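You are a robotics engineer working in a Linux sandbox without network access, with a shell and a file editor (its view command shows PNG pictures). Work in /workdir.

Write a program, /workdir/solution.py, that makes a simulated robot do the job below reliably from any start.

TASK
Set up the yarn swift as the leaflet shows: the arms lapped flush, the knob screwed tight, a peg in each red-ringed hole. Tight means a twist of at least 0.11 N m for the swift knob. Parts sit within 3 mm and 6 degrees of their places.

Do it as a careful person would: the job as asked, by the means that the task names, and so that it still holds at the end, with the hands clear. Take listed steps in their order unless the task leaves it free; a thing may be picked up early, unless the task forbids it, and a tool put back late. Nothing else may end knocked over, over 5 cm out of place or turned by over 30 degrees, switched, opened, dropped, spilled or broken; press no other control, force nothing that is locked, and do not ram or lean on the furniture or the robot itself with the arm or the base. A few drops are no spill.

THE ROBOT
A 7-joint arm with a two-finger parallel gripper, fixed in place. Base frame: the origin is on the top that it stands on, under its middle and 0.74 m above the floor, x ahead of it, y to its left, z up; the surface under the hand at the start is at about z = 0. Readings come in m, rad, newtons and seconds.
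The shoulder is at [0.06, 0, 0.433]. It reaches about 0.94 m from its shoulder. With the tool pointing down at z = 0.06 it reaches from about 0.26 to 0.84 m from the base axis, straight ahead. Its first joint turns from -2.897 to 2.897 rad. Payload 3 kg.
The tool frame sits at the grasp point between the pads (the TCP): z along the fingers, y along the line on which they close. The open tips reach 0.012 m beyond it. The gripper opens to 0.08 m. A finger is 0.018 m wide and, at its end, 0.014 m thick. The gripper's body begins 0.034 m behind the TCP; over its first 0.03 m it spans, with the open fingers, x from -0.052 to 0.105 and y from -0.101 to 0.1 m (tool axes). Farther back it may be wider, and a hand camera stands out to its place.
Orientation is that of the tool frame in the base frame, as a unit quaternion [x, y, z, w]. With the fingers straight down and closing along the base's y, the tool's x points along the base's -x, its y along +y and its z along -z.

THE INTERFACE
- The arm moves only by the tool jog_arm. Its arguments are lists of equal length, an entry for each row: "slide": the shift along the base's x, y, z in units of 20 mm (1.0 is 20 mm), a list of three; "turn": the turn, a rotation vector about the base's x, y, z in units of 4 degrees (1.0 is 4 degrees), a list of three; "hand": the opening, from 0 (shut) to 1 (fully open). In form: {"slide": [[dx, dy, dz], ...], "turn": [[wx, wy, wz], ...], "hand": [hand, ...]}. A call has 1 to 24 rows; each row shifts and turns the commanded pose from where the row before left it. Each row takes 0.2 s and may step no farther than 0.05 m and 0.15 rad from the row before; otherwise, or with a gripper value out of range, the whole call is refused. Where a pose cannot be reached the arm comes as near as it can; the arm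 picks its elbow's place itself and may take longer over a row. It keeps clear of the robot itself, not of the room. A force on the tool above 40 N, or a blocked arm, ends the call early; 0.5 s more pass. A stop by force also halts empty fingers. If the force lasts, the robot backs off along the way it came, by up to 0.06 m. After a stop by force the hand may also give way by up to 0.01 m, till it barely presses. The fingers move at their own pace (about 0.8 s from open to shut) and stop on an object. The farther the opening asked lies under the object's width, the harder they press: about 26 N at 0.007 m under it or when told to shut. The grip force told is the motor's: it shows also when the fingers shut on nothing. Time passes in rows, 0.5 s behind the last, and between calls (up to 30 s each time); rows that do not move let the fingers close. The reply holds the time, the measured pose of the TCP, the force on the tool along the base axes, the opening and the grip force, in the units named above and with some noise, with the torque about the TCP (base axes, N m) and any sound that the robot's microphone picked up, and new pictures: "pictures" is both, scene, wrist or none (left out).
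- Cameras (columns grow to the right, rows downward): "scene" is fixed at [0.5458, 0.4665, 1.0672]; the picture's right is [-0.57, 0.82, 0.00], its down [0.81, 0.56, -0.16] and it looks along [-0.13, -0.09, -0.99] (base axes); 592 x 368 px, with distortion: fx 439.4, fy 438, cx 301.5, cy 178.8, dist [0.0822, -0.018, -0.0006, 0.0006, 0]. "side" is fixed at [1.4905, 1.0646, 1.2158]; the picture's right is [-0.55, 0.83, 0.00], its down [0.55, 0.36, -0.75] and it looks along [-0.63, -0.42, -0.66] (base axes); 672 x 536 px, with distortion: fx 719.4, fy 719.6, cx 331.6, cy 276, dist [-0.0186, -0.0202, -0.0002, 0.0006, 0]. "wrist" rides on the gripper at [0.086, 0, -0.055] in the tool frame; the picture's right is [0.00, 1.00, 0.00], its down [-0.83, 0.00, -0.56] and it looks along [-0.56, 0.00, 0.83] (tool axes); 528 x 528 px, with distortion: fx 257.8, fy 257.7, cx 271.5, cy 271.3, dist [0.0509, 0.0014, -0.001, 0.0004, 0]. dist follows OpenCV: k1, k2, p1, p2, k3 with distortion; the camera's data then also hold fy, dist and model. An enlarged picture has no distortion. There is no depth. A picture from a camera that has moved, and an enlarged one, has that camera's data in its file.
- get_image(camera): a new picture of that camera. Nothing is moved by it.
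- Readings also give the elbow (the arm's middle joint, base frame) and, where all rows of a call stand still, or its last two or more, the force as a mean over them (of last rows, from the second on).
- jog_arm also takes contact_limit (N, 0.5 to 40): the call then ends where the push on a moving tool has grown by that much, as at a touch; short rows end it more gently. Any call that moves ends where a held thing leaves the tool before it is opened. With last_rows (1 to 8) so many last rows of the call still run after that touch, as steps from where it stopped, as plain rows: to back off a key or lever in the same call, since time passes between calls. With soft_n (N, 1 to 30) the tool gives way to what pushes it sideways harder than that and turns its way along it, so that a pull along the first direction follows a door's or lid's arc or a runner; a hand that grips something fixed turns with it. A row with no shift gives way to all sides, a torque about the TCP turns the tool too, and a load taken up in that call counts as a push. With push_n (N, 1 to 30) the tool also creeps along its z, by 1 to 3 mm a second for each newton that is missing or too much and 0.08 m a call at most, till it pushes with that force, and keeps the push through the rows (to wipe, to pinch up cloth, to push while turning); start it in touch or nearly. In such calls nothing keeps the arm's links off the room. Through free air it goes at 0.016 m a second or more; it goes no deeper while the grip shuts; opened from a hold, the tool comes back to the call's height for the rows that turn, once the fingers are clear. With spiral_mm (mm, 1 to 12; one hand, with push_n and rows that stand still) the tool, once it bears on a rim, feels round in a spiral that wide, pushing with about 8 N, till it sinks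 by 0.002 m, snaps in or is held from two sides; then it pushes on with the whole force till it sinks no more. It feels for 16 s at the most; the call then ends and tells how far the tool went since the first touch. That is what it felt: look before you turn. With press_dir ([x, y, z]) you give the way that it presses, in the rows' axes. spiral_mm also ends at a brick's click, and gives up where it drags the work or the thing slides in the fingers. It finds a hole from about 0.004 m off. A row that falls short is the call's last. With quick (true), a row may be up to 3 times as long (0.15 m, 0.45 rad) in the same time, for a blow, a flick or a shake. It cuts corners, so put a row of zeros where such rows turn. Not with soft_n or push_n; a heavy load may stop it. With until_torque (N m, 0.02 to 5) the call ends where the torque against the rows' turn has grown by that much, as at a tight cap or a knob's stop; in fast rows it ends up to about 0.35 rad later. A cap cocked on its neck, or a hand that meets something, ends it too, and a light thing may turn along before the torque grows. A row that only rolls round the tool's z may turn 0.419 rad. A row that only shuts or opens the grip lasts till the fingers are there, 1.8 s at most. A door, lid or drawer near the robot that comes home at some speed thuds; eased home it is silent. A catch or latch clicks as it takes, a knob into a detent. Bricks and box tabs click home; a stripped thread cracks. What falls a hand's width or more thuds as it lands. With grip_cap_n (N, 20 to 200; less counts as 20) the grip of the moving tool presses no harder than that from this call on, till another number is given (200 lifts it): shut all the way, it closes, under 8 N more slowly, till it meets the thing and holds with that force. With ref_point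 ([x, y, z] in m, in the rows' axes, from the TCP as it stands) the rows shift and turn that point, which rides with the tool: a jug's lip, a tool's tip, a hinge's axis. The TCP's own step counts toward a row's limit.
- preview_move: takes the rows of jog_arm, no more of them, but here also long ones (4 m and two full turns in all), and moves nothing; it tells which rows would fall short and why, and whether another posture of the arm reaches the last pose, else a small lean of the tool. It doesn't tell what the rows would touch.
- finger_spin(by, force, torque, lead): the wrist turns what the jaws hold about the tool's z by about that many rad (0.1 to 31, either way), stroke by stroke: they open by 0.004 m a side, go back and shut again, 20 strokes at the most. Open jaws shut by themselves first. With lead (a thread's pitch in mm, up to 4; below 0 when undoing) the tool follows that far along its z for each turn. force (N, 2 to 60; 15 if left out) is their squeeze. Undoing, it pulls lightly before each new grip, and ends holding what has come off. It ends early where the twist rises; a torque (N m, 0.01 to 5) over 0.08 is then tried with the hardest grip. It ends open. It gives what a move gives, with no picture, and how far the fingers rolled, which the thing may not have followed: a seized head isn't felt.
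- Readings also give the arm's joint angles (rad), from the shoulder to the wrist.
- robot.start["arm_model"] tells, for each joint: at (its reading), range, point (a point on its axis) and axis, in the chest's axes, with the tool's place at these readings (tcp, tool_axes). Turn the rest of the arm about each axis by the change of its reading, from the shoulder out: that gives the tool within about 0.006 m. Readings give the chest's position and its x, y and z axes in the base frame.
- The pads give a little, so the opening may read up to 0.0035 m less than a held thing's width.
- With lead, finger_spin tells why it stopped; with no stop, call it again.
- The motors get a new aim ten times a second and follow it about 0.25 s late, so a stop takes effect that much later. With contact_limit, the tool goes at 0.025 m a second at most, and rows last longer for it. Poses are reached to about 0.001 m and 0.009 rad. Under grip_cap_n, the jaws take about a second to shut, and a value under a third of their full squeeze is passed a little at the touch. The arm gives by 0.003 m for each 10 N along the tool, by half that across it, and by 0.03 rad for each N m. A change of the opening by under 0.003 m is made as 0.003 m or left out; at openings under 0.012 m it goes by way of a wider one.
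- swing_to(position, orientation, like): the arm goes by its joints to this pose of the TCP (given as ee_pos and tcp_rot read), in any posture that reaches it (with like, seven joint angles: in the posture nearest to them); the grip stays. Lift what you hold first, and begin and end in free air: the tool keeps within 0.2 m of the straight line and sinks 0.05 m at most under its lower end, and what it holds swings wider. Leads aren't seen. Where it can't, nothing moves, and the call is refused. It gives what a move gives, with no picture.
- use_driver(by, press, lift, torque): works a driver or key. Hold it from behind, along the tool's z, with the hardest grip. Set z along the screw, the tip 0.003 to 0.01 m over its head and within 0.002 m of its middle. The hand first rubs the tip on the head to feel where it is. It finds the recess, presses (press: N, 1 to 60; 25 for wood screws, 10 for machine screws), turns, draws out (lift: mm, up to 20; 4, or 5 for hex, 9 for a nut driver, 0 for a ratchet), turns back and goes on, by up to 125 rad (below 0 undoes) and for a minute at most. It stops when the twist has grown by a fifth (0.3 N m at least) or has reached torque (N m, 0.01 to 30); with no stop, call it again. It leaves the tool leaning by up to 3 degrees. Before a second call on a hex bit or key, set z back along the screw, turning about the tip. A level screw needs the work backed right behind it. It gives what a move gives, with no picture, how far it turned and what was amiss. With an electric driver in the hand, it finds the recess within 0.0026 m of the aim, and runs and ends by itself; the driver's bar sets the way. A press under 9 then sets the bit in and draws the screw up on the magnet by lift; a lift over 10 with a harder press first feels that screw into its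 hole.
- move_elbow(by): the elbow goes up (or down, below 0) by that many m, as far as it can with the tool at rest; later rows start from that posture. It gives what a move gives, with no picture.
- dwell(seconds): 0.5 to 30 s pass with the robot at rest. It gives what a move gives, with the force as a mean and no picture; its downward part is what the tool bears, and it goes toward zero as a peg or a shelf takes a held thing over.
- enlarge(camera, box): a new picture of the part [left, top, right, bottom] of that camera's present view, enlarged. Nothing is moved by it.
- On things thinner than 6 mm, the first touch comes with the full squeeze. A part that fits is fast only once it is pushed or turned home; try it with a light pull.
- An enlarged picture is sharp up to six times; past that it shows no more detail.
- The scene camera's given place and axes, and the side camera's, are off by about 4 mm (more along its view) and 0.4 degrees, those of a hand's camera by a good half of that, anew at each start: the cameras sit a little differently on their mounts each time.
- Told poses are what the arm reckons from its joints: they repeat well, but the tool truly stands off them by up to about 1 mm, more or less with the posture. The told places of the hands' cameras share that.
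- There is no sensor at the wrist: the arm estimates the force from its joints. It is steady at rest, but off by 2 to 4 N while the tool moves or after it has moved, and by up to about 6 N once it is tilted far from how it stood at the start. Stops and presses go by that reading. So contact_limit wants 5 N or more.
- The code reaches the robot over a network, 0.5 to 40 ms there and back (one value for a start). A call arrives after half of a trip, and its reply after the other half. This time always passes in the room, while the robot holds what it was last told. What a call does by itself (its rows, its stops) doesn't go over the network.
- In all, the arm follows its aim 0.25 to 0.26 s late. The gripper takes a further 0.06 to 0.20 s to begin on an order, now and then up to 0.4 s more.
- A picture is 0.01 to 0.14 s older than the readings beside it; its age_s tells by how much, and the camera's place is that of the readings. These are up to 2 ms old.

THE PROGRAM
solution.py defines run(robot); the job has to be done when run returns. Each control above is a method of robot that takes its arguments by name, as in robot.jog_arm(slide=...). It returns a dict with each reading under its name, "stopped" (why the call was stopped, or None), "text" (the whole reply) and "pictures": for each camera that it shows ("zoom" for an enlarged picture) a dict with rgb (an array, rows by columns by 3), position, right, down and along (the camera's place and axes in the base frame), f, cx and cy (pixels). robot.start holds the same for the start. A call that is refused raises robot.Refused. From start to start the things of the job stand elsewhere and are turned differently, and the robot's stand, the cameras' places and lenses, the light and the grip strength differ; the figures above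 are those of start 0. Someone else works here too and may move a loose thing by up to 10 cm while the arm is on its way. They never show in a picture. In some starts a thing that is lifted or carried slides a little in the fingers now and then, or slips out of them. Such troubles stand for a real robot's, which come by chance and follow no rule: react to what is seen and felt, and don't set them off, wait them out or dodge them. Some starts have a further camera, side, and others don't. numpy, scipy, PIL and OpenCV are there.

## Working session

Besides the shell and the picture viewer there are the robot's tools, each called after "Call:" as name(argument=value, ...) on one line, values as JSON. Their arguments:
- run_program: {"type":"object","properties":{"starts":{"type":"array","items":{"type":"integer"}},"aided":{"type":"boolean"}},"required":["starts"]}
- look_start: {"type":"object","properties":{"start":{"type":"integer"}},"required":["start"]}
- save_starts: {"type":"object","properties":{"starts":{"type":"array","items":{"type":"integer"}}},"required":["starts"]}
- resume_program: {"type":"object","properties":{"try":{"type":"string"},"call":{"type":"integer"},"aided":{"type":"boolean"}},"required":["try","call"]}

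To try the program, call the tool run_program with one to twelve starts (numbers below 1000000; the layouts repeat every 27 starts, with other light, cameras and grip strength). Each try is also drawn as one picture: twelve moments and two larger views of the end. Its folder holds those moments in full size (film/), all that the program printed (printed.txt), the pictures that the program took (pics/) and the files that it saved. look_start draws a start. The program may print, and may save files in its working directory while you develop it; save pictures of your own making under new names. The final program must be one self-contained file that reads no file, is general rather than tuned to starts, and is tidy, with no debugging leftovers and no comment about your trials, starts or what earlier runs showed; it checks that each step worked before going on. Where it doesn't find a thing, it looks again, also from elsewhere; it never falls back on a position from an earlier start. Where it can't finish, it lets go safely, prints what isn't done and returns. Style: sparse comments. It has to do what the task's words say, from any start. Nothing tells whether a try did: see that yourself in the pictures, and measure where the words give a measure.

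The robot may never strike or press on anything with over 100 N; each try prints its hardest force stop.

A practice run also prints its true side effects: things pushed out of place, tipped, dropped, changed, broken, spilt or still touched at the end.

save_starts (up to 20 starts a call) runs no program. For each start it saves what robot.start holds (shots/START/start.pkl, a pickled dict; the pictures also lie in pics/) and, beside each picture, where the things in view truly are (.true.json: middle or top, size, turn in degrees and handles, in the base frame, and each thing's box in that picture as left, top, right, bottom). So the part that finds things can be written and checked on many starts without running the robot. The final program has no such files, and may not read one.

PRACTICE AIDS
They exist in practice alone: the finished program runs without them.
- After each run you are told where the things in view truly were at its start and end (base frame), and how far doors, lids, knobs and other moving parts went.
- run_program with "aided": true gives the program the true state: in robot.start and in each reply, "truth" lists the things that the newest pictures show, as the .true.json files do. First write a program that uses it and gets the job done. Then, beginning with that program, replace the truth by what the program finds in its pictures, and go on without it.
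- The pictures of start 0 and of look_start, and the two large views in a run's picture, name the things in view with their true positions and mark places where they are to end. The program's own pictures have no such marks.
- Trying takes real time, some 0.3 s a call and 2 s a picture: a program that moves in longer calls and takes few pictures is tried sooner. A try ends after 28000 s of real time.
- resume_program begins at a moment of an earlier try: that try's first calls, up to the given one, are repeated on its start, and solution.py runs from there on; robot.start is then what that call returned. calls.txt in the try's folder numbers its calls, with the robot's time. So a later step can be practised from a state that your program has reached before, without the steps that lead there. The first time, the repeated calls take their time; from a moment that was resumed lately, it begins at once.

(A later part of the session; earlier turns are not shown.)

```bash
cd /workdir/dev; cat src/d_body.py src/e_hand.py src/f_bench.py
```

```text
# ---------------------------------------------------------------- the robot's body
# A pose is [x, y, z, yaw, tilt]: the hand camera looks along yaw; a positive tilt raises it.

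def spin(axes, angles):
    return turn(axes * np.asarray(angles)[..., None])


def tool_axes(poses):
    poses = np.asarray(poses)
    return spin(UP, poses[..., 3]) @ np.diag([-1.0, 1.0, -1.0]) @ spin(np.array([0.0, 1.0, 0.0]), poses[..., 4])


def tool_frame(pose):
    return Frame(pose[:3], tool_axes(pose))


def azimuth(poses):
    return bearing(poses[..., :3] - SHOULDER)


def poses_of(points, yaws, tilts):
    """Poses with each yaw counted the way that the wrist can turn."""
    poses = np.zeros(np.shape(yaws) + (5,))
    poses[..., :3], poses[..., 4] = points, tilts
    poses[..., 3] = azimuth(poses) + np.pi / 4 + wrap(yaws - azimuth(poses) - np.pi / 4)
    return poses


def raised(poses, height):
    return poses + np.r_[UP * height, 0, 0]


def within_reach(poses):
    """The poses, moved in or out so far that the elbow is neither folded nor stretched."""
    poses = np.array(poses)
    along, outward = tool_axes(poses)[..., 2], spin(UP, azimuth(poses))[..., 0]
    flange = poses[..., :3] - 0.207 * along - SHOULDER
    aside = flange - along * (flange * along).sum(-1, keepdims=True)
    wrist = flange - 0.088 * aside / length(aside)[..., None]
    radius = length(wrist * FLAT)
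    least, most = (np.sqrt(np.maximum(span ** 2 - wrist[..., 2] ** 2, 0.14 ** 2)) for span in (0.245, 0.712))
    poses[..., :3] += outward * (np.clip(radius, least, most) - radius)[..., None]
    return poses


def shaft(poses):
    """The way up from each pose: straight till the fingers are clear, then as the arm's reach allows."""
    straight = np.clip(poses[..., 2:3], 0.03, 0.045)
    way = {height: raised(poses, height) for height in np.arange(7) * 0.015}
    return np.array([pose + ramp(height, straight, 0.09) * (within_reach(pose) - pose) for height, pose in way.items()])


def glide(start, goal, bulge=None):
    """Poses along a straight way or, with a bulge, along an arc round the base."""
    swing = azimuth(goal) - azimuth(start)
    count = 2 + int(max(length(goal[:3] - start[:3]) / 0.02, abs(goal[3] - start[3]) / 0.12, abs(swing) / 0.05))
    share = np.linspace(0, 1, count)
    poses = np.linspace(start, goal, count)
    if bulge is not None:
        radii = np.linspace(*(length((pose[:3] - SHOULDER) * FLAT) for pose in (start, goal)), count)
        radii += bulge * np.sin(np.pi * share)
        poses[:, :2] = (SHOULDER + radii[:, None] * spin(UP, azimuth(start) + share * swing)[..., 0])[:, :2]
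    poses[:, 3] += azimuth(poses) - azimuth(start) - share * swing
    poses[1:-1] = within_reach(poses)[1:-1]
    return poses


def finger_boxes(opening):
    """Corner pairs of the fingers' boxes, in the tool's axes."""
    gap = opening / 2
    return [np.sort(np.array(box) * [1, side, 1], axis=0) for side in (1, -1)
            for box in (((-0.009, gap, -0.008), (0.009, gap + 0.014, 0.012)),
                        ((-0.011, gap + 0.005, -0.02), (0.011, gap + 0.021, -0.008)),
                        ((-0.011, gap + 0.008, -0.034), (0.011, gap + 0.027, -0.02)))]


HAND_BOXES = [np.array(box) for box in (((-0.024, -0.102, -0.06), (0.024, 0.102, -0.034)),
                                        ((-0.032, -0.104, -0.126), (0.032, 0.104, -0.06)),
                                        ((-0.053, -0.017, -0.09), (0.0, 0.017, -0.048)),
                                        ((0.0, -0.015, -0.1), (0.114, 0.015, -0.051)),
                                        ((-0.045, -0.09, -0.165), (0.045, 0.09, -0.1)))]
PALM = block((-0.02, 0.016), (-0.1, 0.1), (-0.045, -0.034))
STAND = np.vstack([block((-0.19, 0.15), (-0.13, 0.21), (0.07, 0.1), 0.03),
                   block((-0.16, -0.1), (0.13, 0.19), (0.1, 0.7), 0.06)])
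BASE = lathe((0.09, 0.13), (0.085, 0.16), (0.075, 0.19), (0.065, 0.22), at=SHOULDER[0])[::3]
BALL = Rotation.random(80, 0).apply(UP)


class Chain:
    """The arm's kinematics, for many postures at once."""

    def __init__(self, start):
        model, chest = start['arm_model'], Frame(start['chest position'], np.transpose(start['chest axes']))
        self.at, self.range = np.array(model['at']), np.array(model['range'])
        self.points, self.axes = chest(model['point']), np.array(model['axis']) @ chest.R.T
        self.axes /= length(self.axes)[:, None]
        self.tool = chest @ Frame(model['tcp'], np.transpose(model['tool_axes']))

    def forward(self, q):
        R, p = np.tile(np.eye(3), (len(q), 1, 1)), np.zeros((len(q), 3))
        points, axes = [], []
        for k in range(7):
            points.append(R @ self.points[k] + p)
            axes.append(R @ self.axes[k])
            R = R @ spin(self.axes[k], q[:, k] - self.at[k])
            p = points[-1] - R @ self.points[k]
        return np.stack(points, 1), np.stack(axes, 1), R @ self.tool.p + p, R @ self.tool.R

    def solve(self, poses):
        """Elbow-up joint angles for the poses, and how far they stay from the joints' ends."""
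        around = azimuth(poses)
        q = np.tile([0.0, 0.5, 0.0, 1.9, 0.0, 0.7, 0.0], (len(poses), 1))
        q[:, 0], q[:, 6] = around, around - poses[:, 3]
        wanted, ease = tool_axes(poses), np.array([1, 1, 0.15, 1, 1, 1, 1])
        for _ in range(9):
            points, axes, p, R = self.forward(q)
            error = np.hstack([poses[:, :3] - p, 0.3 * Rotation.from_matrix(wanted @ R.transpose(0, 2, 1)).as_rotvec()])
            slope = np.concatenate([np.cross(axes, p[:, None] - points), 0.3 * axes], 2) * ease[:, None]
            step = ease * np.linalg.solve(slope @ slope.transpose(0, 2, 1) + 1e-4 * np.eye(7), slope @ error[..., None])[..., 0]
            q += step / np.maximum(1, abs(step).max(1, keepdims=True) / 0.6)
        spare = np.minimum(q - self.range[:, 0], self.range[:, 1] - q).min(1)
        return q, np.where(length(error) < 0.001, np.minimum(spare, q[:, 3] - 0.55), -1)

    def limbs(self, q):
        """The links as (from, to, radius), from the wrist to the base."""
        points, axes, p, R = self.forward(q)
        shoulder, elbow, wrist = points[:, 1], points[:, 3], points[:, 4]
        forearm = wrist - 0.384 * axes[:, 4]
        bulge = wrist + 0.075 * axes[:, 5]
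        return [(p - 0.17 * R[..., 2], p - 0.25 * R[..., 2], 0.055), (p - 0.207 * R[..., 2], wrist, 0.06),
                (bulge, (forearm + wrist) / 2, 0.06), (forearm, wrist, 0.06),
                (elbow - 0.05 * axes[:, 3], elbow + 0.05 * axes[:, 3], 0.075),
                (shoulder, points[:, 2], 0.08), (shoulder - 0.3 * UP, shoulder, 0.125)]


def camera_of(picture):
    axes = np.transpose([picture['right'], picture['down'], picture['along']])
    return Frame(picture['position'], Rotation.from_matrix(axes).as_matrix())


class Hand:
    """Moves the arm and the gripper, and takes the pictures."""

    def __init__(self, robot):
        self.robot, self.state, self.chain = robot, robot.start, Chain(robot.start)
        self.asked, self.width, self.resting = min(self.opening, 0.08), 0.0, True
        self.lens = robot.start['pictures']['wrist']
        self.tool = Frame(robot.start['ee_pos'], self.chain.tool.R)
        self.mount = self.tool.inverse() @ camera_of(self.lens)
        self.wrist_shift, self.scene_shift, self.tones = Frame(), np.zeros(3), []

    @property
    def opening(self):
        return self.state['opening']

    @property
    def pose(self):
        axes = Rotation.from_quat(self.state['tcp_rot']).as_matrix()
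        point = np.array(self.state['ee_pos'])
        rough = azimuth(point) - self.state['joint angles'][6]
        return np.r_[point, rough + wrap(bearing(axes[:, 1]) - np.pi / 2 - rough), np.arcsin(axes[2, 0])]

    def note(self, reply, touch=False):
        """Take in the readings after a move. Returns whether a touch ended it."""
        self.state, self.resting = reply, False
        if self.width and self.opening < self.width - 0.004:
            self.width = 0.0
            raise Mishap('a part slipped out of the fingers')
        if reply['stopped'] and not touch:
            raise Mishap(f'the arm was stopped: {reply["stopped"]}')
        return bool(reply['stopped'])

    def jog(self, poses, **options):
        """One row to each pose. Returns whether a touch ended the call."""
        points = np.vstack([self.state['ee_pos'], poses[:, :3]])
        axes = Rotation.concatenate([Rotation.from_quat(self.state['tcp_rot']), Rotation.from_matrix(tool_axes(poses))])
        reply = self.robot.jog_arm(slide=(np.diff(points, axis=0) / 0.02).tolist(),
                                   turn=((axes[1:] * axes[:-1].inv()).as_rotvec(degrees=True) / 4).tolist(),
                                   hand=[self.asked / 0.08] * len(poses), **options)
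        return self.note(reply, 'contact_limit' in options)

    def swing_to(self, tool, joints):
        """Go by the joints. Returns whether the robot found a way."""
        try:
            self.note(self.robot.swing_to(position=tool.p.tolist(), like=joints.tolist(),
                                          orientation=Rotation.from_matrix(tool.R).as_quat().tolist()))
        except self.robot.Refused:
            return False
        return True

    def swing(self, leg):
        """Cross free air by the joints, in short stretches; this keeps the elbow up."""
        stops = leg[np.linspace(0, len(leg) - 1, 2 + len(leg) // 7).round().astype(int)[1:]]
        for pose, joints in zip(stops, self.chain.solve(stops)[0]):
            if not self.swing_to(tool_frame(pose), joints):
                self.unflip()
                self.follow([pose])

    def unflip(self):
        """Near the base the wrist can fold over the wrong way; lead it back in short swings, rising."""
        joints = self.state['joint angles']
        if abs(joints[4]) > 1.3 and joints[5] < -0.1:
            way = np.linspace(joints, self.chain.solve(within_reach(raised(self.pose, 0.3))[None])[0][0], 12)[1:]
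            for joints, point, axes in zip(way, *self.chain.forward(way)[2:]):
                self.swing_to(Frame(point, axes), joints)

    def follow(self, *legs, step=0.03, **options):
        """Go along the legs, each a list of poses. Returns whether a touch ended the move."""
        rows = [self.pose]
        for leg in legs:
            leg = np.vstack([rows[-1], leg])
            moves = np.diff(leg, axis=0)
            clock = np.r_[0, np.cumsum(np.maximum(length(moves[:, :3]) / step, length(moves[:, 3:]) / 0.12))]
            ticks = np.linspace(0, clock[-1], int(clock[-1]) + 2)[1:]
            rows += [*np.column_stack([np.interp(ticks, clock, column) for column in leg.T]), leg[-1]]
        rows = np.array(rows[1:] + rows[-1:])
        for first in range(0, len(rows), 24):
            if first and length(self.pose[:3] - rows[first - 1, :3]) > 0.015:
                raise Mishap('the arm could not follow its way')
            if self.jog(rows[first:first + 24], **options):
                return True
        return False

    def move(self, goal, step=0.03, within=0.002):
        for _ in range(3):
            self.follow([goal], step=step)
            if length((self.pose - goal) * [1, 1, 1, 0.1, 0.1]) < within:
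                return
        if length(self.pose[:3] - goal[:3]) > 0.003:
            raise Mishap('a pose is out of reach')

    def feel(self, way, force):
        """Creep along the way. Returns whether something stopped the hand before its end."""
        return self.follow(way, step=0.004, contact_limit=force)

    def rise(self):
        self.follow(shaft(self.pose)[1:], step=0.015)

    def grip(self, opening):
        self.asked, self.width = opening, 0.0
        for _ in range(2):
            self.jog(np.tile(self.pose, (3, 1)))

    def rest(self):
        if not self.resting:
            self.note(self.robot.dwell(seconds=0.5))
            self.resting = True

    def wrist_view(self, picture):
        self.tool = Frame(self.state['ee_pos'], camera_of(picture).R @ self.mount.R.T)
        if len(self.tones) < 6:
            self.tones.append(table_tone(picture['rgb']))
        view = View(picture, self.tool @ self.mount @ self.wrist_shift, np.median(self.tones, axis=0))
        for body in [PALM] + [block(*box.T) for box in finger_boxes(self.opening)]:
            view.hide(self.tool(body))
        return view

    def look(self):
        self.rest()
        return self.wrist_view(self.robot.get_image(camera='wrist')['pictures']['wrist'])

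    def zoom(self, point, radius):
        """An enlarged wrist picture of what lies within the radius of a point."""
        self.rest()
        local = (tool_frame(self.pose) @ self.mount @ self.wrist_shift).inverse()(point)
        size, depth = len(self.lens['rgb']), max(local[2], 0.02)
        half = int(np.clip(self.lens['f'] * radius / depth, 44, size / 2 - 1))
        middle = local[:2] / depth * self.lens['f'] + [self.lens['cx'], self.lens['cy']]
        x, y = np.clip(middle, half, size - half - 1).astype(int).tolist()
        reply = self.robot.enlarge(camera='wrist', box=[x - half, y - half, x + half, y + half])
        return self.wrist_view(reply['pictures']['zoom'])

    def hide_robot(self, view, joints):
        joints = np.array([joints])
        for start, end, radius in self.chain.limbs(joints):
            view.hide(np.vstack([start + BALL * (radius + 0.015), end + BALL * (radius + 0.015)]))
        tool = Frame(*(part[0] for part in self.chain.forward(joints)[2:]))
        for box in HAND_BOXES + finger_boxes(0.08):
            view.hide(tool(block(*box.T)))
        view.hide(STAND[STAND[:, 2] <= 0.1])

    def overview(self):
        picture = self.robot.get_image(camera='scene')['pictures']['scene']
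        view = View(picture, Frame(self.scene_shift) @ camera_of(picture), table_tone(picture['rgb']))
        self.hide_robot(view, self.state['joint angles'])
        return view


# ---------------------------------------------------------------- planning

BLOCKED = 1000.0
TILTS = (0.0, 0.1, -0.1, 0.2, -0.2, 0.3, -0.3, 0.4, -0.4, 0.5, -0.5, 0.6, 0.7, 0.85)
AROUND = np.arange(36) * np.pi / 18


def crowding(gap):
    return 10 * np.exp(-np.maximum(gap, -0.01) / 0.007) + BLOCKED * (gap < 0.001)


def outside(points, box):
    return length(points - np.clip(points, *box))


def fan(point, yaws, tilts):
    return poses_of(point, *(angles.ravel() for angles in np.meshgrid(yaws, tilts)))


def grasps(kind, frame, tilts=TILTS):
    """The poses that take a part between the pads, with the fingertips clear of what it rests on."""
    axis = frame.R[:, 0 if kind.offset else 2]
    poses = fan(frame(kind.middle), AROUND if abs(axis[2]) > 0.99 else bearing(axis) + np.array([0, np.pi]), tilts)
    poses[:, :3] += kind.offset * np.outer(np.cos(poses[:, 3] - bearing(axis)), axis)
    cos, sin = np.cos(poses[:, 4]), abs(np.sin(poses[:, 4]))
    lowest = frame(kind.bulk)[:, 2].min() + 0.012 * cos + 0.009 * sin + 0.0016
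    poses[:, :3] -= tool_axes(poses)[..., 2] * np.maximum(0.0053, (lowest - poses[:, 2]) / cos)[:, None]
    return poses


def presses(kind, frame, opening):
    """The poses that set a fingertip on top of a part: both when shut, else either one."""
    centre, body = frame(kind.centre), frame(kind.bulk)
    top = body[length((body - centre) * FLAT) < 0.025, 2].max()
    poses = fan(centre * FLAT + UP * top, AROUND[::2], TILTS)
    axes = tool_axes(poses)
    poses[:, :3] += 0.009 * np.sign(poses[:, 4:]) * axes[..., 0] - 0.012 * axes[..., 2]
    aside = np.pad((opening / 2 + 0.007) * axes[..., 1], ((0, 0), (0, 2)))
    return np.vstack([poses + aside, poses - aside]) if opening else poses


def upright_tilt(held):
    """The tool's tilt at which the held part is upright."""
    return np.arctan2(held.R[0, 2], -held.R[2, 2])


def gripped(kind, pose, frame):
    """How a part lies in the fingers after a grasp; the pads square it up."""
    held = tool_frame(pose).inverse() @ frame
    axes = tool_axes([0, 0, 0, 0, upright_tilt(held)]).T
    return Frame(held(kind.middle) * [1, 0, 1] - axes @ kind.middle, axes)


def placings(kind, held, seat):
    """The poses that set the held part upright on its seat."""
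    yaws = bearing(seat.R[:, 0]) + AROUND[::18 if kind.offset else 2]
    return poses_of(seat.p - tool_axes(poses_of(seat.p, yaws, upright_tilt(held))) @ held.p, yaws, upright_tilt(held))


def end_way(frame, along, heights, tilts):
    """Poses along an arm's line, for a hand that holds it by one end."""
    points = frame.p * FLAT + np.outer(along, frame.R[:, 0] * FLAT) + np.outer(heights, UP)
    way = poses_of(points, np.full(len(points), bearing(-frame.R[:, 0])), tilts)
    way[:, 3] = way[0, 3]
    return way


def hoist(frame):
    """The way that takes an arm by its end and swings it under the hand."""
    return end_way(frame, [-0.17] * 4, [0.0165, 0.2, 0.41, 0.5], [0.85, 0.85, 0.85, -0.72])


def lay_over(frame):
    """The way that sets a hanging arm on its free end and lays it down on its other face."""
    arc = np.linspace(0, np.pi / 2, 10)
    along = np.r_[-0.17, -0.17, 0.17 - 0.43 * (1 - np.sin(arc[1:]))]
    heights = np.r_[0.5, 0.41, 0.36 * np.cos(arc[1:]) + 0.009 * np.sin(arc[1:]) + 0.007]
    return end_way(frame, along, heights, np.r_[-0.72, -ramp(arc, np.pi / 2, np.pi / 4)])


class Bench:
    """Where things are on the table, and how much room they leave the robot."""

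    def __init__(self, chain):
        self.chain, self.at, self.fixtures = chain, {}, {'stand': (STAND, 0.005), 'base': (BASE, 0.0)}
        self.failed = []

    def supposing(self, places):
        bench = copy(self)
        bench.at = {**self.at, **places}
        return bench

    def without(self, name):
        bench = self.supposing({})
        bench.at.pop(name, None)
        return bench

    def obstacles(self, skip=()):
        """Point clouds by name, each with the margin that it needs."""
        parts = {name: (frame(KINDS[name].bulk), 0.0) for name, frame in self.at.items()}
        return {name: obstacle for name, obstacle in {**self.fixtures, **parts}.items() if name not in skip}

    def gap(self, points):
        return np.min([cKDTree(cloud).query(points)[0] - margin for cloud, margin in self.obstacles().values()], axis=0)

    def clearances(self, name, frames, skip=()):
        """How near a part would come to the other things in each of these frames."""
        obstacles = self.obstacles([name, *skip]).values()
        points = np.vstack([cloud for cloud, _ in obstacles])
        margins = np.concatenate([np.full(len(cloud), margin) for cloud, margin in obstacles])
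        return np.array([(outside(frame.inverse()(points), KINDS[name].box) - margins).min() for frame in frames])

    def cost(self, poses, opening, touch=(), load=()):
        """For each pose, how near it comes to obstacles, the table and the joints' ends.

        load lists what rides with the tool, as (frame, box); it and the fingers may touch the
        parts named in touch.
        """
        joints, spare = self.chain.solve(poses)
        total = 4 * np.exp(-np.maximum(spare, 0) / 0.06) + BLOCKED * (spare < 0.02)
        axes, limbs = tool_axes(poses), self.chain.limbs(joints)[:5]
        palm = [(Frame(), box) for box in HAND_BOXES]
        whole = palm + [(Frame(), box) for box in finger_boxes(opening)] + list(load)
        corners = np.vstack([frame(block(*box.T)) for frame, box in whole])
        total += BLOCKED * (poses[:, 2] + (axes[:, 2] @ corners.T).min(1) < -0.005)
        total += crowding(poses[:, 2] + (axes[:, 2] @ corners[:8 * len(palm)].T).min(1))
        for name, (cloud, margin) in self.obstacles().items():
            gap = np.ones(len(poses))
            near = np.flatnonzero((cKDTree(cloud).query(poses[:, :3])[0] < 0.26) & (total < BLOCKED))
            local = (cloud - poses[near, None, :3]) @ axes[near]
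            for frame, box in palm if name in touch else whole:
                gap[near] = np.minimum(gap[near], outside(frame.inverse()(local), box).min(1))
            tall = cloud[cloud[:, 2] > 0.095]
            for start, end, radius in limbs if len(tall) and name != 'base' else ():
                span, offset = (end - start)[:, None], tall - start[:, None]
                share = np.clip((offset * span).sum(2) / (span ** 2).sum(2), 0, 1)
                gap = np.minimum(gap, length(offset - share[..., None] * span).min(1) - radius)
            total += crowding(gap - margin)
        return total

    def approach_costs(self, poses, opening, touch=(), load=()):
        """The cost of coming down to each pose from above; it is higher near poses that have failed."""
        costs = self.cost(poses, opening, touch, load) + 12 * abs(poses[:, 4])
        costs += sum(15 * np.exp(-length((poses - pose) * [50, 50, 50, 1, 1]) ** 2) for pose in self.failed)
        for stage in shaft(poses)[1:]:
            free = costs < BLOCKED
            if free.any():
                above = self.cost(stage[free], opening, touch, load)
                costs[free] += np.where(above < BLOCKED, above / 3, above) + 30 * length((stage - poses)[free, :2])
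        return costs

    def grasp_costs(self, name, tilts=TILTS):
        """The cost of each grasp, counting what is in the part's way when it is lifted."""
        kind, frame = KINDS[name], self.at[name]
        poses, on_edge = grasps(kind, frame, tilts), name in ARMS and abs(frame.R[2, 2]) < 0.7
        costs = self.approach_costs(poses, kind.opening, [name]) + BLOCKED * on_edge
        free = costs < BLOCKED
        for stage in shaft(poses[free])[2:] if free.any() else ():
            lifts, which = np.unique(np.round((stage - poses[free])[:, :3] * 200) / 200, axis=0, return_inverse=True)
            gaps = self.clearances(name, [Frame(lift) @ frame for lift in lifts],
                                   ['stand'] + ['foot'] * bool(frame.p[2] > 0.035))
            costs[free] += np.where(gaps > 0.001, crowding(gaps) / 5, BLOCKED)[which.ravel()]
        return costs

    def press_costs(self, name, opening=0.0):
        return self.approach_costs(presses(KINDS[name], self.at[name], opening), opening, [name])

    def turning_costs(self, way, frames):
        """The cost of hoisting an arm from, or laying it over into, each of these frames."""
        poses = np.vstack([way(frame) for frame in frames])
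        sweep = grid(np.linspace(-0.42, 0.2, 12), [0], [0.18])
        if way is lay_over:
            sweep = np.vstack([sweep, grid([-0.28, -0.23], [0], [0.01])])
        gaps = self.gap(np.vstack([upright(frame.p * FLAT, bearing(frame.R[:, 0]))(sweep) for frame in frames]))
        return sum(costs.reshape(len(frames), -1).max(1) for costs in (self.cost(poses, 0.05), crowding(gaps - 0.035)))

    def placing_costs(self, name, held, seat):
        kind = KINDS[name]
        poses = placings(kind, held, seat)
        if abs(poses[0, 4]) > 1:
            return np.full(len(poses), BLOCKED)
        return self.approach_costs(poses, kind.opening, [name, 'foot', 'ring', *ARMS], [(held, kind.box)])

    def route(self, start, goal, opening, load, sagged):
        """The legs of the way to the goal: up, across and down, no higher than needed.

        High above the table, it may begin by leaving a spot that is too close to something.
        """
        swing, best = abs(azimuth(goal) - azimuth(start)), (np.inf, None)
        bulges = [None] * bool(swing < 1.5) + [0.0, 0.1, -0.1] * bool(swing > 0.3)
        for height in (0.0, 0.11, 0.14, 0.17, 0.21, 0.26, 0.32, 0.4):
            climbs = np.maximum(height - np.array([start[2], goal[2]]), 0)
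            first, second = (within_reach(raised(pose, climb)) for pose, climb in zip((start, goal), climbs))
            up, down = glide(start, first), glide(second, goal)
            for extra, bulge in enumerate(bulges):
                total = (100 if load else 30) * climbs.min() + 2 * (height < max(start[2], goal[2]) - 0.03) + extra
                if total < best[0]:
                    across = glide(first, second, bulge)
                    costs = self.cost(across, opening, load=load + sagged)
                    leaving = min(np.argmax(costs < BLOCKED), 8) * (height > 0.3)
                    if costs[leaving:].max() < BLOCKED:
                        total += costs.sum() + self.cost(np.vstack([up, down]), opening, load=load).sum()
                        best = min(best, (total, (up, across, down)), key=lambda route: route[0])
        if best[1] is None:
            raise Trouble('there is no free way for the arm')
        return best[1]
```

```bash
cd /workdir/dev; cat src/g_scout.py
```

```text
# ---------------------------------------------------------------- finding things

MIDDLE, HIGH = np.array([0.4, 0.0, 0.0]), 0.42
PARKS = poses_of(SHOULDER * FLAT + UP * HIGH + 0.4 * spin(UP, np.linspace(-1.5, 1.5, 7))[..., 0],
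                 np.linspace(-1.5, 1.5, 7), 0.0)
ON_TABLE = np.array([0.02, 0.02, 0, 0, 0, 0.2])
LEAFLETS, LOOSE = ('leaflet', 'second leaflet'), (*ARMS, 'ring', 'knob')


class Scout:
    """Moves about the table and keeps track of the parts."""

    def __init__(self, robot):
        self.hand = Hand(robot)
        self.bench = Bench(self.hand.chain)
        self.at = self.bench.at
        self.holding, self.held, self.built = None, None, ['foot']
        self.racked, self.room, self.arms_told_apart = list(PEGS), None, False

    @property
    def load(self):
        return [(self.held, KINDS[self.holding].box)] if self.holding else []

    def travel(self, goal):
        """Go to a pose in free air, leaving room for the held part to slide or sag on the way."""
        sag = Frame((0, 0, 0.01), turn([0, -0.2 * (self.holding in ARMS), 0]))
        sagged = [(sag @ held, box) for held, box in self.load]
        self.hand.unflip()
        up, across, down = self.bench.route(self.hand.pose, goal, max(self.hand.opening, self.hand.asked), self.load, sagged)
        if len(across) > 4:
            self.hand.follow(up)
            self.hand.swing(across)
            self.hand.follow(down)
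        else:
            self.hand.follow(up, across, down)
        if length((self.hand.pose - goal)[:4]) > 0.004:
            self.hand.move(goal)

    def hide_others(self, view, skip, level=0.0):
        """Hide what may stand in front of something that lies at this level."""
        bodies = [frame(KINDS[name].bulk) for name, frame in self.at.items() if name not in skip]
        if self.holding:
            bodies.append((self.hand.tool @ self.held)(KINDS[self.holding].bulk))
        for body in bodies:
            if body[:, 2].max() > level + 0.003:
                view.hide(body if body[:, 2].min() > level - 0.003 else body[body[:, 2] > level + 0.003],
                          int(np.clip(0.002 * view.zoom(body), 2, 30)))
        return view

    def sightings(self, view, name, patterns, least, middle=MIDDLE, half=0.9):
        """The places in a view that look like a part, the likeliest first."""
        self.hide_others(view, [name] + self.racked * (name == 'rack') + ['foot', 'rack'] * (name in ('ring', 'knob', *PEGS)))
        for leaflet in LEAFLETS & self.bench.fixtures.keys():
            view.hide(self.bench.fixtures[leaflet][0])
        return [frame for pattern in patterns for score, frame in search(view, pattern, middle, half) if score > least]

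    def slot(self, peg):
        return self.at['rack'] @ Frame((RACK_SLOTS[PEGS.index(peg)], 0, RACK_SEAT))

    def put(self, name, frame):
        self.at[name] = frame
        if name == 'rack':
            self.at.update({peg: self.slot(peg) for peg in self.racked})

    def clear_overview(self):
        """The scene camera's view, with what the robot hides filled in from other postures."""
        view = self.hand.overview()
        joints, masks = self.hand.chain.solve(PARKS)[0], []
        for posture in joints:
            blank = copy(view)
            blank.seen = view.whole
            self.hand.hide_robot(blank, posture)
            masks.append(blank.seen)
        for _ in range(2):
            gains = np.array([np.mean(mask * (1 - view.seen)) for mask in masks])
            if gains.max() < 0.004:
                break
            detour = abs(azimuth(PARKS) - azimuth(self.hand.pose))
            self.travel(PARKS[np.argmax(gains - 0.001 * detour)])
            other = self.hand.overview()
            fresh = other.seen > view.seen
            view.rgb[fresh], view.seen[fresh] = other.rgb[fresh], 1
        return view

    def survey(self):
        """Note what the scene camera shows. Returns its view."""
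        self.hand.follow([within_reach(raised(self.hand.pose, max(HIGH - self.hand.pose[2], 0)))])
        view = self.clear_overview()
        self.note_leaflets(view)
        for name in ('foot', 'rack', *LOOSE):
            for frame in self.sightings(view, name, KINDS[name].patterns[:1], 0.45 if name in ARMS else 0.72)[:1]:
                self.put(name, frame)
        return view

    def note_leaflets(self, view):
        """Note where leaflets stand; their print tells them from a pale floor."""
        def printed(frame):
            sheet = cv2.erode(view.cover(frame(LEAFLET.solids[0][1])) * view.seen, np.ones((9, 9)))
            return ramp((view.colour('ink') * sheet).sum() / (1 + sheet.sum()), 0.03, 0.09)

        for name, least in zip(LEAFLETS, (0.18, 0.3)):
            places = search(view, LEAFLET_PATTERN, MIDDLE, 0.95, 0.01)
            score, place = max(((score * printed(frame), frame) for score, frame in places), key=lambda sighting: sighting[0])
            if score > least:
                frame = best_fit(fit([view], LEAFLET, place @ Frame((along, 0, 0)), [0.02, 0.02, 0, 0, 0, 0.1], 0.025)
                                 for along in (0, -0.035, 0.035, -0.07, 0.07))[0]
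                self.bench.fixtures[name] = frame(LEAFLET_BULK), 0.012
                view.hide(frame(LEAFLET.solids[0][1]))

    def note_clutter(self, view):
        """Anything else of wood that stands on the table counts as an obstacle."""
        count, cell = 95, 0.01
        table = cv2.erode(np.uint8(ground_plan(view, view.colour('table'), MIDDLE, count, cell) > 0.5), np.ones((3, 3)))
        _, patches, sizes, _ = cv2.connectedComponentsWithStats(cv2.morphologyEx(table, cv2.MORPH_CLOSE, np.ones((9, 9))))
        largest = np.uint8(patches == 1 + np.argmax(sizes[1:, 4]))
        top = cv2.fillConvexPoly(0 * table, cv2.convexHull(cv2.findNonZero(largest)), 1)
        wood = ground_plan(view, view.colour('dark wood'), MIDDLE, count, cell, 0.02) > 0.5
        things = cv2.connectedComponents(np.uint8(wood))[1]
        wood &= (np.bincount(things.ravel(), top.ravel())[things] > 4) & (cv2.dilate(top, np.ones((21, 21))) > 0)
        points = MIDDLE + np.c_[(np.argwhere(wood) - count) * cell, np.zeros(wood.sum())]
        points = points[self.bench.gap(points) > 0.03]
        if len(points):
            self.bench.fixtures['clutter'] = np.vstack([points[::2] + UP * z for z in (0.02, 0.06, 0.095)]), 0.008

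    def hover(self, point, height, swing=0.0):
        """Go above a point (beside it, with an arm in the hand), turning by about `swing` either way."""
        for level in np.arange(height, HIGH + 0.08, 0.07):
            poses = poses_of(point * FLAT + UP * level, AROUND[::3], 0.0)
            poses[:, :3] += 0.13 * (self.holding in ARMS) * tool_axes(poses)[..., 1]
            poses = within_reach(poses)
            costs = self.bench.cost(poses, 0.08, load=self.load)
            costs += (0.3 + swing) * abs(abs(poses[:, 3] - self.hand.pose[3]) - swing)
            if costs.min() < BLOCKED:
                return self.travel(poses[np.argmin(costs)])

    def lookouts(self, last):
        """Views from more and more places, each with the square that is worth searching in it."""
        if last:
            self.hover(last.p, 0.3)
            yield self.hand.look(), last.p, 0.25
        yield self.clear_overview(), MIDDLE, 0.9
        if last:
            self.spin_cross(lambda bench, angle: BLOCKED * max(0.5 - abs(angle), 0))
            self.hover(last.p, 0.3, 2.0)
            yield self.hand.look(), last.p, 0.25
        for radius, angle in [(0.45, a) for a in np.linspace(-1.5, 1.5, 6)] + [(0.7, a) for a in np.linspace(1.4, -1.4, 7)]:
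            point = SHOULDER * FLAT + radius * heading(angle)
            self.hover(point, HIGH)
            yield self.hand.look(), point, 0.4

    def find(self, name):
        """Look for a part that is not where it was thought to be, and tell how it lies."""
        kind, last = KINDS[name], self.at.get(name)
        known = [frame.p for frame in self.at.values()]
        self.at.pop(name, None)
        self.racked = [peg for peg in self.racked if peg != name]
        if name in PEGS and self.identify(name, self.trace_peg(last(kind.centre))):
            return None
        for view, middle, half in self.lookouts(last):
            places = self.sightings(view, name, kind.patterns, 0.5, middle, half)
            for place in [place for place in places if not known or length(known - place.p).min() < 0.4][:3]:
                if not kind.width:
                    return self.put(name, place)
                if self.identify(name, self.trace_peg(place.p) if name in PEGS else kind.rests(place)):
                    return None
        raise Trouble(f'the {name} is nowhere to be seen')

    def trace_peg(self, point):
        """The frames, head or tenon first, of a stray rod near a point that looks blue from three sides."""
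        def blueness(points):
            return sum(sample(field, view.project(points.reshape(len(points), -1, 3))) for view, field in fields)

        fields = []
        for swing in (0.0, 1.5, 3.0):
            self.hover(point, 0.24, swing)
            view = self.hide_others(self.hand.look(), [name for name in self.at if name not in PEGS])
            blue = np.uint8(view.colour('blue') * view.seen > 0.5)
            other = self.hide_others(view, ['foot', 'rack']).seen * (1 - blue)
            fields.append((view, np.minimum(cv2.distanceTransform(blue, cv2.DIST_L2, 3), 6) - 4 * other))
        space = point * FLAT + grid(*[np.arange(-30, 30) * 0.004] * 2, np.arange(2, 32) * 0.004)
        centres = space[np.argsort(-blueness(space.reshape(60, -1, 3)).ravel())[:400]]
        axes = Rotation.random(600, 0).as_matrix()
        rods = centres[:, None, None] + axes[:, None, :, 2] * np.linspace(-0.036, 0.042, 7)[:, None]
        scores = blueness(rods).reshape(rods.shape[:3]).mean(2) - 99 * (rods[..., 2].min(2) < 0.002)
        k, turned = np.unravel_index(np.argmax(scores), scores.shape)
        frame, centre = Frame(centres[k], axes[turned]), KINDS[PEGS[0]].centre
        return [frame @ Frame(UP * along, turn([0, pitch, 0])) @ Frame(-centre)
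                for along, pitch in product((0, 0.007, -0.007, 0.014, -0.014, 0.021, -0.021), (0, np.pi)) if scores.max() > 4]

    def close_up(self, name, frame):
        centre = frame(KINDS[name].centre)
        return self.hide_others(self.hand.zoom(centre, KINDS[name].radius + 0.03), [name], max(centre[2], 0.024))

    def identify(self, name, guesses):
        """Tell from two sides which guess of a part's frame is right. Returns whether any is."""
        def score(frame):
            return np.mean([view.match(kind.shape, frame, 0.0006) for view in views])

        if not guesses:
            return False
        kind, views = KINDS[name], []
        centre = guesses[0](kind.centre)
        for swing in (0.0, 2.0):
            self.hover(centre, centre[2] + 0.15, swing)
            views.append(self.close_up(name, guesses[0]))
        levels = [fit(views, kind.shape, guess, ON_TABLE, 0.015)[0] for guess in guesses]
        level = max(levels, key=score)
        leaning = max((fit(views, kind.shape, frame, [0.01] * 3 + [0.15] * 3, 0.006)[0] for frame in guesses + levels),
                      key=score)
        frame = leaning if score(leaning) > score(level) + 0.1 * (name not in PEGS) else level
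        lowest = frame(kind.bulk)[:, 2].min()
        if score(frame) > 0.6:
            self.at[name] = Frame(-UP * lowest * (lowest < 0.002)) @ frame
        return score(frame) > 0.6

    def inspect(self, name):
        self.hover(self.at[name](KINDS[name].centre), 0.17)
        if not self.locate(name):
            self.find(name)

    def calibrate(self):
        """Find how the hand camera sits on its mount, from several looks at the foot."""
        for _ in range(3):
            foot = self.at['foot']
            yaws = azimuth(foot.p) + np.linspace(-1.7, 3.2, 13)
            low = within_reach(poses_of(foot.p + UP * 0.115, yaws, 0.0))
            costs = self.bench.cost(low, 0.08, ['foot'])
            first = np.argmin(costs[:-8] + costs[4:-4] + costs[8:])
            order = [first, first + 4, first + 8][::1 if self.hand.pose[3] < low[first + 4, 3] else -1]
            views = []
            for k, lift in zip(np.repeat(order, 2), (0.13, 0, 0, 0.13, 0.13, 0)):
                self.travel(within_reach(raised(low[k], lift)))
                views.append(self.hide_others(self.hand.look(), ['foot']))
            frame, quality, shift = fit(views, FOOT, foot, ON_TABLE, 0.025, camera_slack=[0.003] * 3 + [0.005] * 3)
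            if quality > 0.6:
                self.hand.wrist_shift = shift
                self.at['foot'] = frame
                return
            self.find('foot')
        raise Trouble('the foot cannot be measured')

    def measure_rack(self):
        for swing in (0.0, 1.0, 2.0):
            self.hover(self.at['rack'].p, 0.21, swing)
            if self.locate_rack(self.at['rack'].p, 0.11):
                return
            self.find('rack')
        raise Trouble('the rack cannot be measured')

    def find_missing(self, *names):
        for name in names:
            if name not in self.at:
                self.find(name)

    def take_bearings(self):
        """Survey the table; the foot and the rack, measured from near by, then correct the rest."""
        view = self.survey()
        self.find_missing('foot', 'rack')
        rough = dict(self.at)
        self.calibrate()
        self.measure_rack()
        offsets = [self.at[name].p - rough[name].p for name in ('foot', 'rack')]
        offset = np.mean([offset for offset in offsets if length(offset) < 0.02] or [np.zeros(3)], axis=0)
        self.hand.scene_shift, view.camera = offset, Frame(offset) @ view.camera
        self.at.update({name: Frame(offset) @ frame for name, frame in self.at.items() if name in LOOSE})
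        self.bench.fixtures.update({name: (cloud + offset, margin)
                                    for name, (cloud, margin) in self.bench.fixtures.items() if name in LEAFLETS})
        self.find_missing(*LOOSE)
        self.at.update(zip(ARMS, sorted((self.at[arm] for arm in ARMS), key=lambda arm: length(arm.p - self.at['foot'].p))))
        self.note_clutter(view)
        self.room = Delaunay(np.vstack([frame(KINDS[name].bulk) for name, frame in self.at.items()])[:, :2])

    def locate(self, name):
        """Measure a loose part from just above it. Returns whether it is there."""
        kind, guess = KINDS[name], self.at[name]
        if name in self.racked:
            return self.locate_rack(guess.p, 0.075)
        if name in ARMS and abs(guess.R[2, 2]) > 0.7 and length((guess.p - self.at['foot'].p) * FLAT) > 0.01:
            return self.locate_arm(name)
        view = self.close_up(name, guess)
        frame, quality, _ = best_fit(fit([view], kind.shape, guess, ON_TABLE, reach) for reach in (0.004, 0.015))
        if quality > 0.55:
            self.at[name] = frame
        return quality > 0.55

    def hidden(self, name):
        """Whether other parts cover most of this one in the hand camera's view."""
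        view = self.close_up(name, self.at[name])
        return sample(view.seen, view.project(self.at[name](KINDS[name].bulk))[None]).mean() < 0.3

    def locate_arm(self, name):
        """Measure an arm and see which way its notch faces; the first one seen tells the two apart."""
        shape, hub, rough = KINDS[name].shape, HUBS[name], self.at[name]
        level = rough(ARM_BULK)[:, 2].min()
        wide = self.hide_others(self.hand.look(), [name], level)
        rough = best_fit(fit([wide], shape, rough @ upright((0, 0, 0), yaw), [0.01, 0.02, 0, 0, 0, 0.1], 0.015, rough.R)
                         for yaw in (0, 0.1, -0.1, 0.2, -0.2))[0]
        close = self.hand.zoom(rough(KINDS[name].centre) + UP * 0.005, 0.03)
        self.hide_others(close, [name], rough.p[2] + 0.009 * rough.R[2, 2])
        if sample(close.seen, close.project(rough(grid([-NOTCH, 0, NOTCH], [0], [0.009])))[None]).min() < 1:
            return False
        for guess in (rough, rough @ OVERTURNED):
            starts = [guess @ Frame((along, 0, 0)) for along in np.linspace(-0.015, 0.015, 21)]
            starts.sort(key=lambda start: -close.match(hub, start, 0.001))
            frame = max((fit([wide, close], shape, start, [0.005, 0.002, 0, 0, 0, 0.02], 0.002, guess.R)[0]
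                         for start in starts[:2]), key=lambda frame: close.match(hub, frame))
            if close.match(hub, frame) > 0.6:
                self.at[name] = frame
                if frame.R[2, 2] < 0 and not self.arms_told_apart:
                    self.at.update(zip(ARMS, (self.at[ARMS[1]], frame @ OVERTURNED)))
                self.arms_told_apart = True
                return True
        return False

    def locate_rack(self, point, radius):
        shape = Shape([(colour, points + [x, 0, RACK_SEAT]) for peg, x in zip(PEGS, RACK_SLOTS) if peg in self.racked
                       for colour, points in SEATED_PEG.solids])
        view = self.hide_others(self.hand.zoom(point * FLAT + UP * 0.07, radius), ['rack', *self.racked], 0.03)
        slack = [0.01, 0.01, 0, 0, 0, 0.05 * (len(self.racked) > 1)]
        rack, quality, _ = best_fit(fit([view], shape, self.at['rack'] @ Frame(shift), slack, 0.008)
                                    for shift in grid([0, -0.008, 0.008], [0, -0.008, 0.008], [0]))
        if quality > 0.5:
            self.put('rack', rack)
        return quality > 0.5

    def measure_held(self):
        """How the part lies in the fingers now; it can slide and pivot between the pads."""
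        kind, peg = KINDS[self.holding], self.holding in PEGS
        part = tool_frame(self.hand.pose) @ self.held
        views = [self.hand.zoom(part(UP * z), 0.035) for z in ((0.02, 0.08) if peg else kind.middle[2:])]
        if self.holding in ARMS:
            views.append(self.hand.look())
        tool, best = self.hand.tool, (0, self.held)
        pitches = np.arange(-8, 6) * 0.15 if self.holding in ARMS else np.arange(-3, 4) * 0.1
        sinks = np.arange(7 if peg else 3) * 0.005
        for sink, pitch in sorted(product(sinks, pitches), key=lambda slide: slide[0] + 0.03 * abs(slide[1])):
            guess = Frame(-UP * sink) @ tool @ Frame(R=turn([0, pitch, 0])) @ self.held
            frame = fit(views, kind.shape, guess, [0.003, 0.0007, 0.003, 0.004, 0.06, 0.006], 0.005, tool.R)[0]
            quality, held = np.mean([view.match(kind.shape, frame) for view in views]), tool.inverse() @ frame
            slide = length((held(kind.middle) - self.held(kind.middle)) * [1, 1, 0.4]) * (self.holding not in ARMS)
            if quality > 0.55 and quality - 20 * slide > best[0]:
                best = quality - 20 * slide, held
            if quality > 0.85:
                break
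        self.held = best[1]
        return best[0] > 0

    def measure_foot(self):
        view = self.hide_others(self.hand.look(), ['foot'])
        frame, quality, _ = fit([view], FOOT, self.at['foot'], ON_TABLE, 0.012)
        if quality > 0.5:
            self.move_swift(frame.p)
        return quality > 0.5

    def move_swift(self, point):
        offset = Frame(point - self.at['foot'].p)
        self.at.update({name: offset @ self.at[name] for name in self.built})

    def measure_cross(self, name, focus=None, turns=(0,)):
        """Measure how a mounted arm has turned and dipped on the spindle."""
        old = self.at[name]
        views = [self.hand.look()]
        if focus is not None:
            views.append(self.hand.zoom(old(focus), 0.04))
        for view in views:
            self.hide_others(view, [name], CROSS_TOP - 0.005)
        frame, quality, _ = best_fit(fit(views, KINDS[name].shape, old @ upright((0, 0, 0), yaw),
                                         [0.0007, 0.0007, 0.0007, 0.03, 0.05, 0.1], 0.012, old.R) for yaw in turns)
        if quality > 0.55:
            change = frame @ old.inverse()
            self.at.update({part: change @ self.at[part] for part in self.built if part in ARMS + PEGS})
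        return quality > 0.55

    def find_swift(self):
        """Look for the foot and what is on it again, after it has been shifted or spun."""
        for _ in range(3):
            self.hover(self.at['foot'].p, 0.26)
            if self.measure_foot():
                if 'lower arm' not in self.built or self.measure_cross('lower arm', turns=np.arange(-8, 9) * 0.1):
                    return
            places = {name: self.at.pop(name) for name in self.built}
            self.at['foot'] = places['foot']
            self.find('foot')
            point = self.at['foot'].p
            self.at.update(places)
            self.move_swift(point)
        raise Trouble('the swift cannot be measured')

    def spin_cross(self, effort):
        """Spin the cross by one of its arms, where that lowers effort(bench, angle) enough."""
        def spun(angle):
            change = upright(hub, angle) @ Frame(-hub)
            return self.bench.supposing({part: change @ self.at[part] for part in parts})

        def carried(angle):
            return np.c_[upright(hub, angle)(handles[:, :3] - hub), handles[:, 3] + angle, handles[:, 4]]

        parts = [part for part in self.built if part in ARMS + PEGS and part in self.at]
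        if not parts:
            return
        hub = self.at['foot'].p
        handles = np.vstack([fan(self.at[arm]((x, 0, 0.0145)), bearing(self.at[arm].R[:, 0]) + AROUND[::18], TILTS[:5])
                             for arm in parts if arm in ARMS for x in (-0.07, 0.07)])
        costs, best = self.bench.approach_costs(handles, 0.036, ARMS), (effort(self.bench, 0) - 100, 0, None)
        for sense in (1, -1):
            totals = costs.copy()
            for angle in sense * AROUND[1:19]:
                bench = spun(angle)
                totals += bench.cost(carried(angle), 0.036, ARMS) / 5
                if min(bench.clearances(arm, [bench.at[arm]], self.built)[0] for arm in parts if arm in ARMS) < 0.008:
                    break
                if totals.min() < 100 and totals.min() + 10 * abs(angle) < best[0] - 30:
                    total = effort(bench, angle) + totals.min() + 10 * abs(angle)
                    best = min(best, (total, angle, np.argmin(totals)), key=lambda plan: plan[0])
        _, angle, choice = best
        if angle:
            self.hand.asked = 0.036
            self.travel(shaft(handles[choice])[-1])
            if not self.hand.feel(shaft(handles[choice])[::-1], 10):
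                self.hand.feel([carried(step)[choice] for step in np.linspace(0, angle, 18)], 15)
                self.at.update(spun(self.hand.pose[3] - handles[choice, 3]).at)
            self.hand.rise()
            self.find_swift()
```

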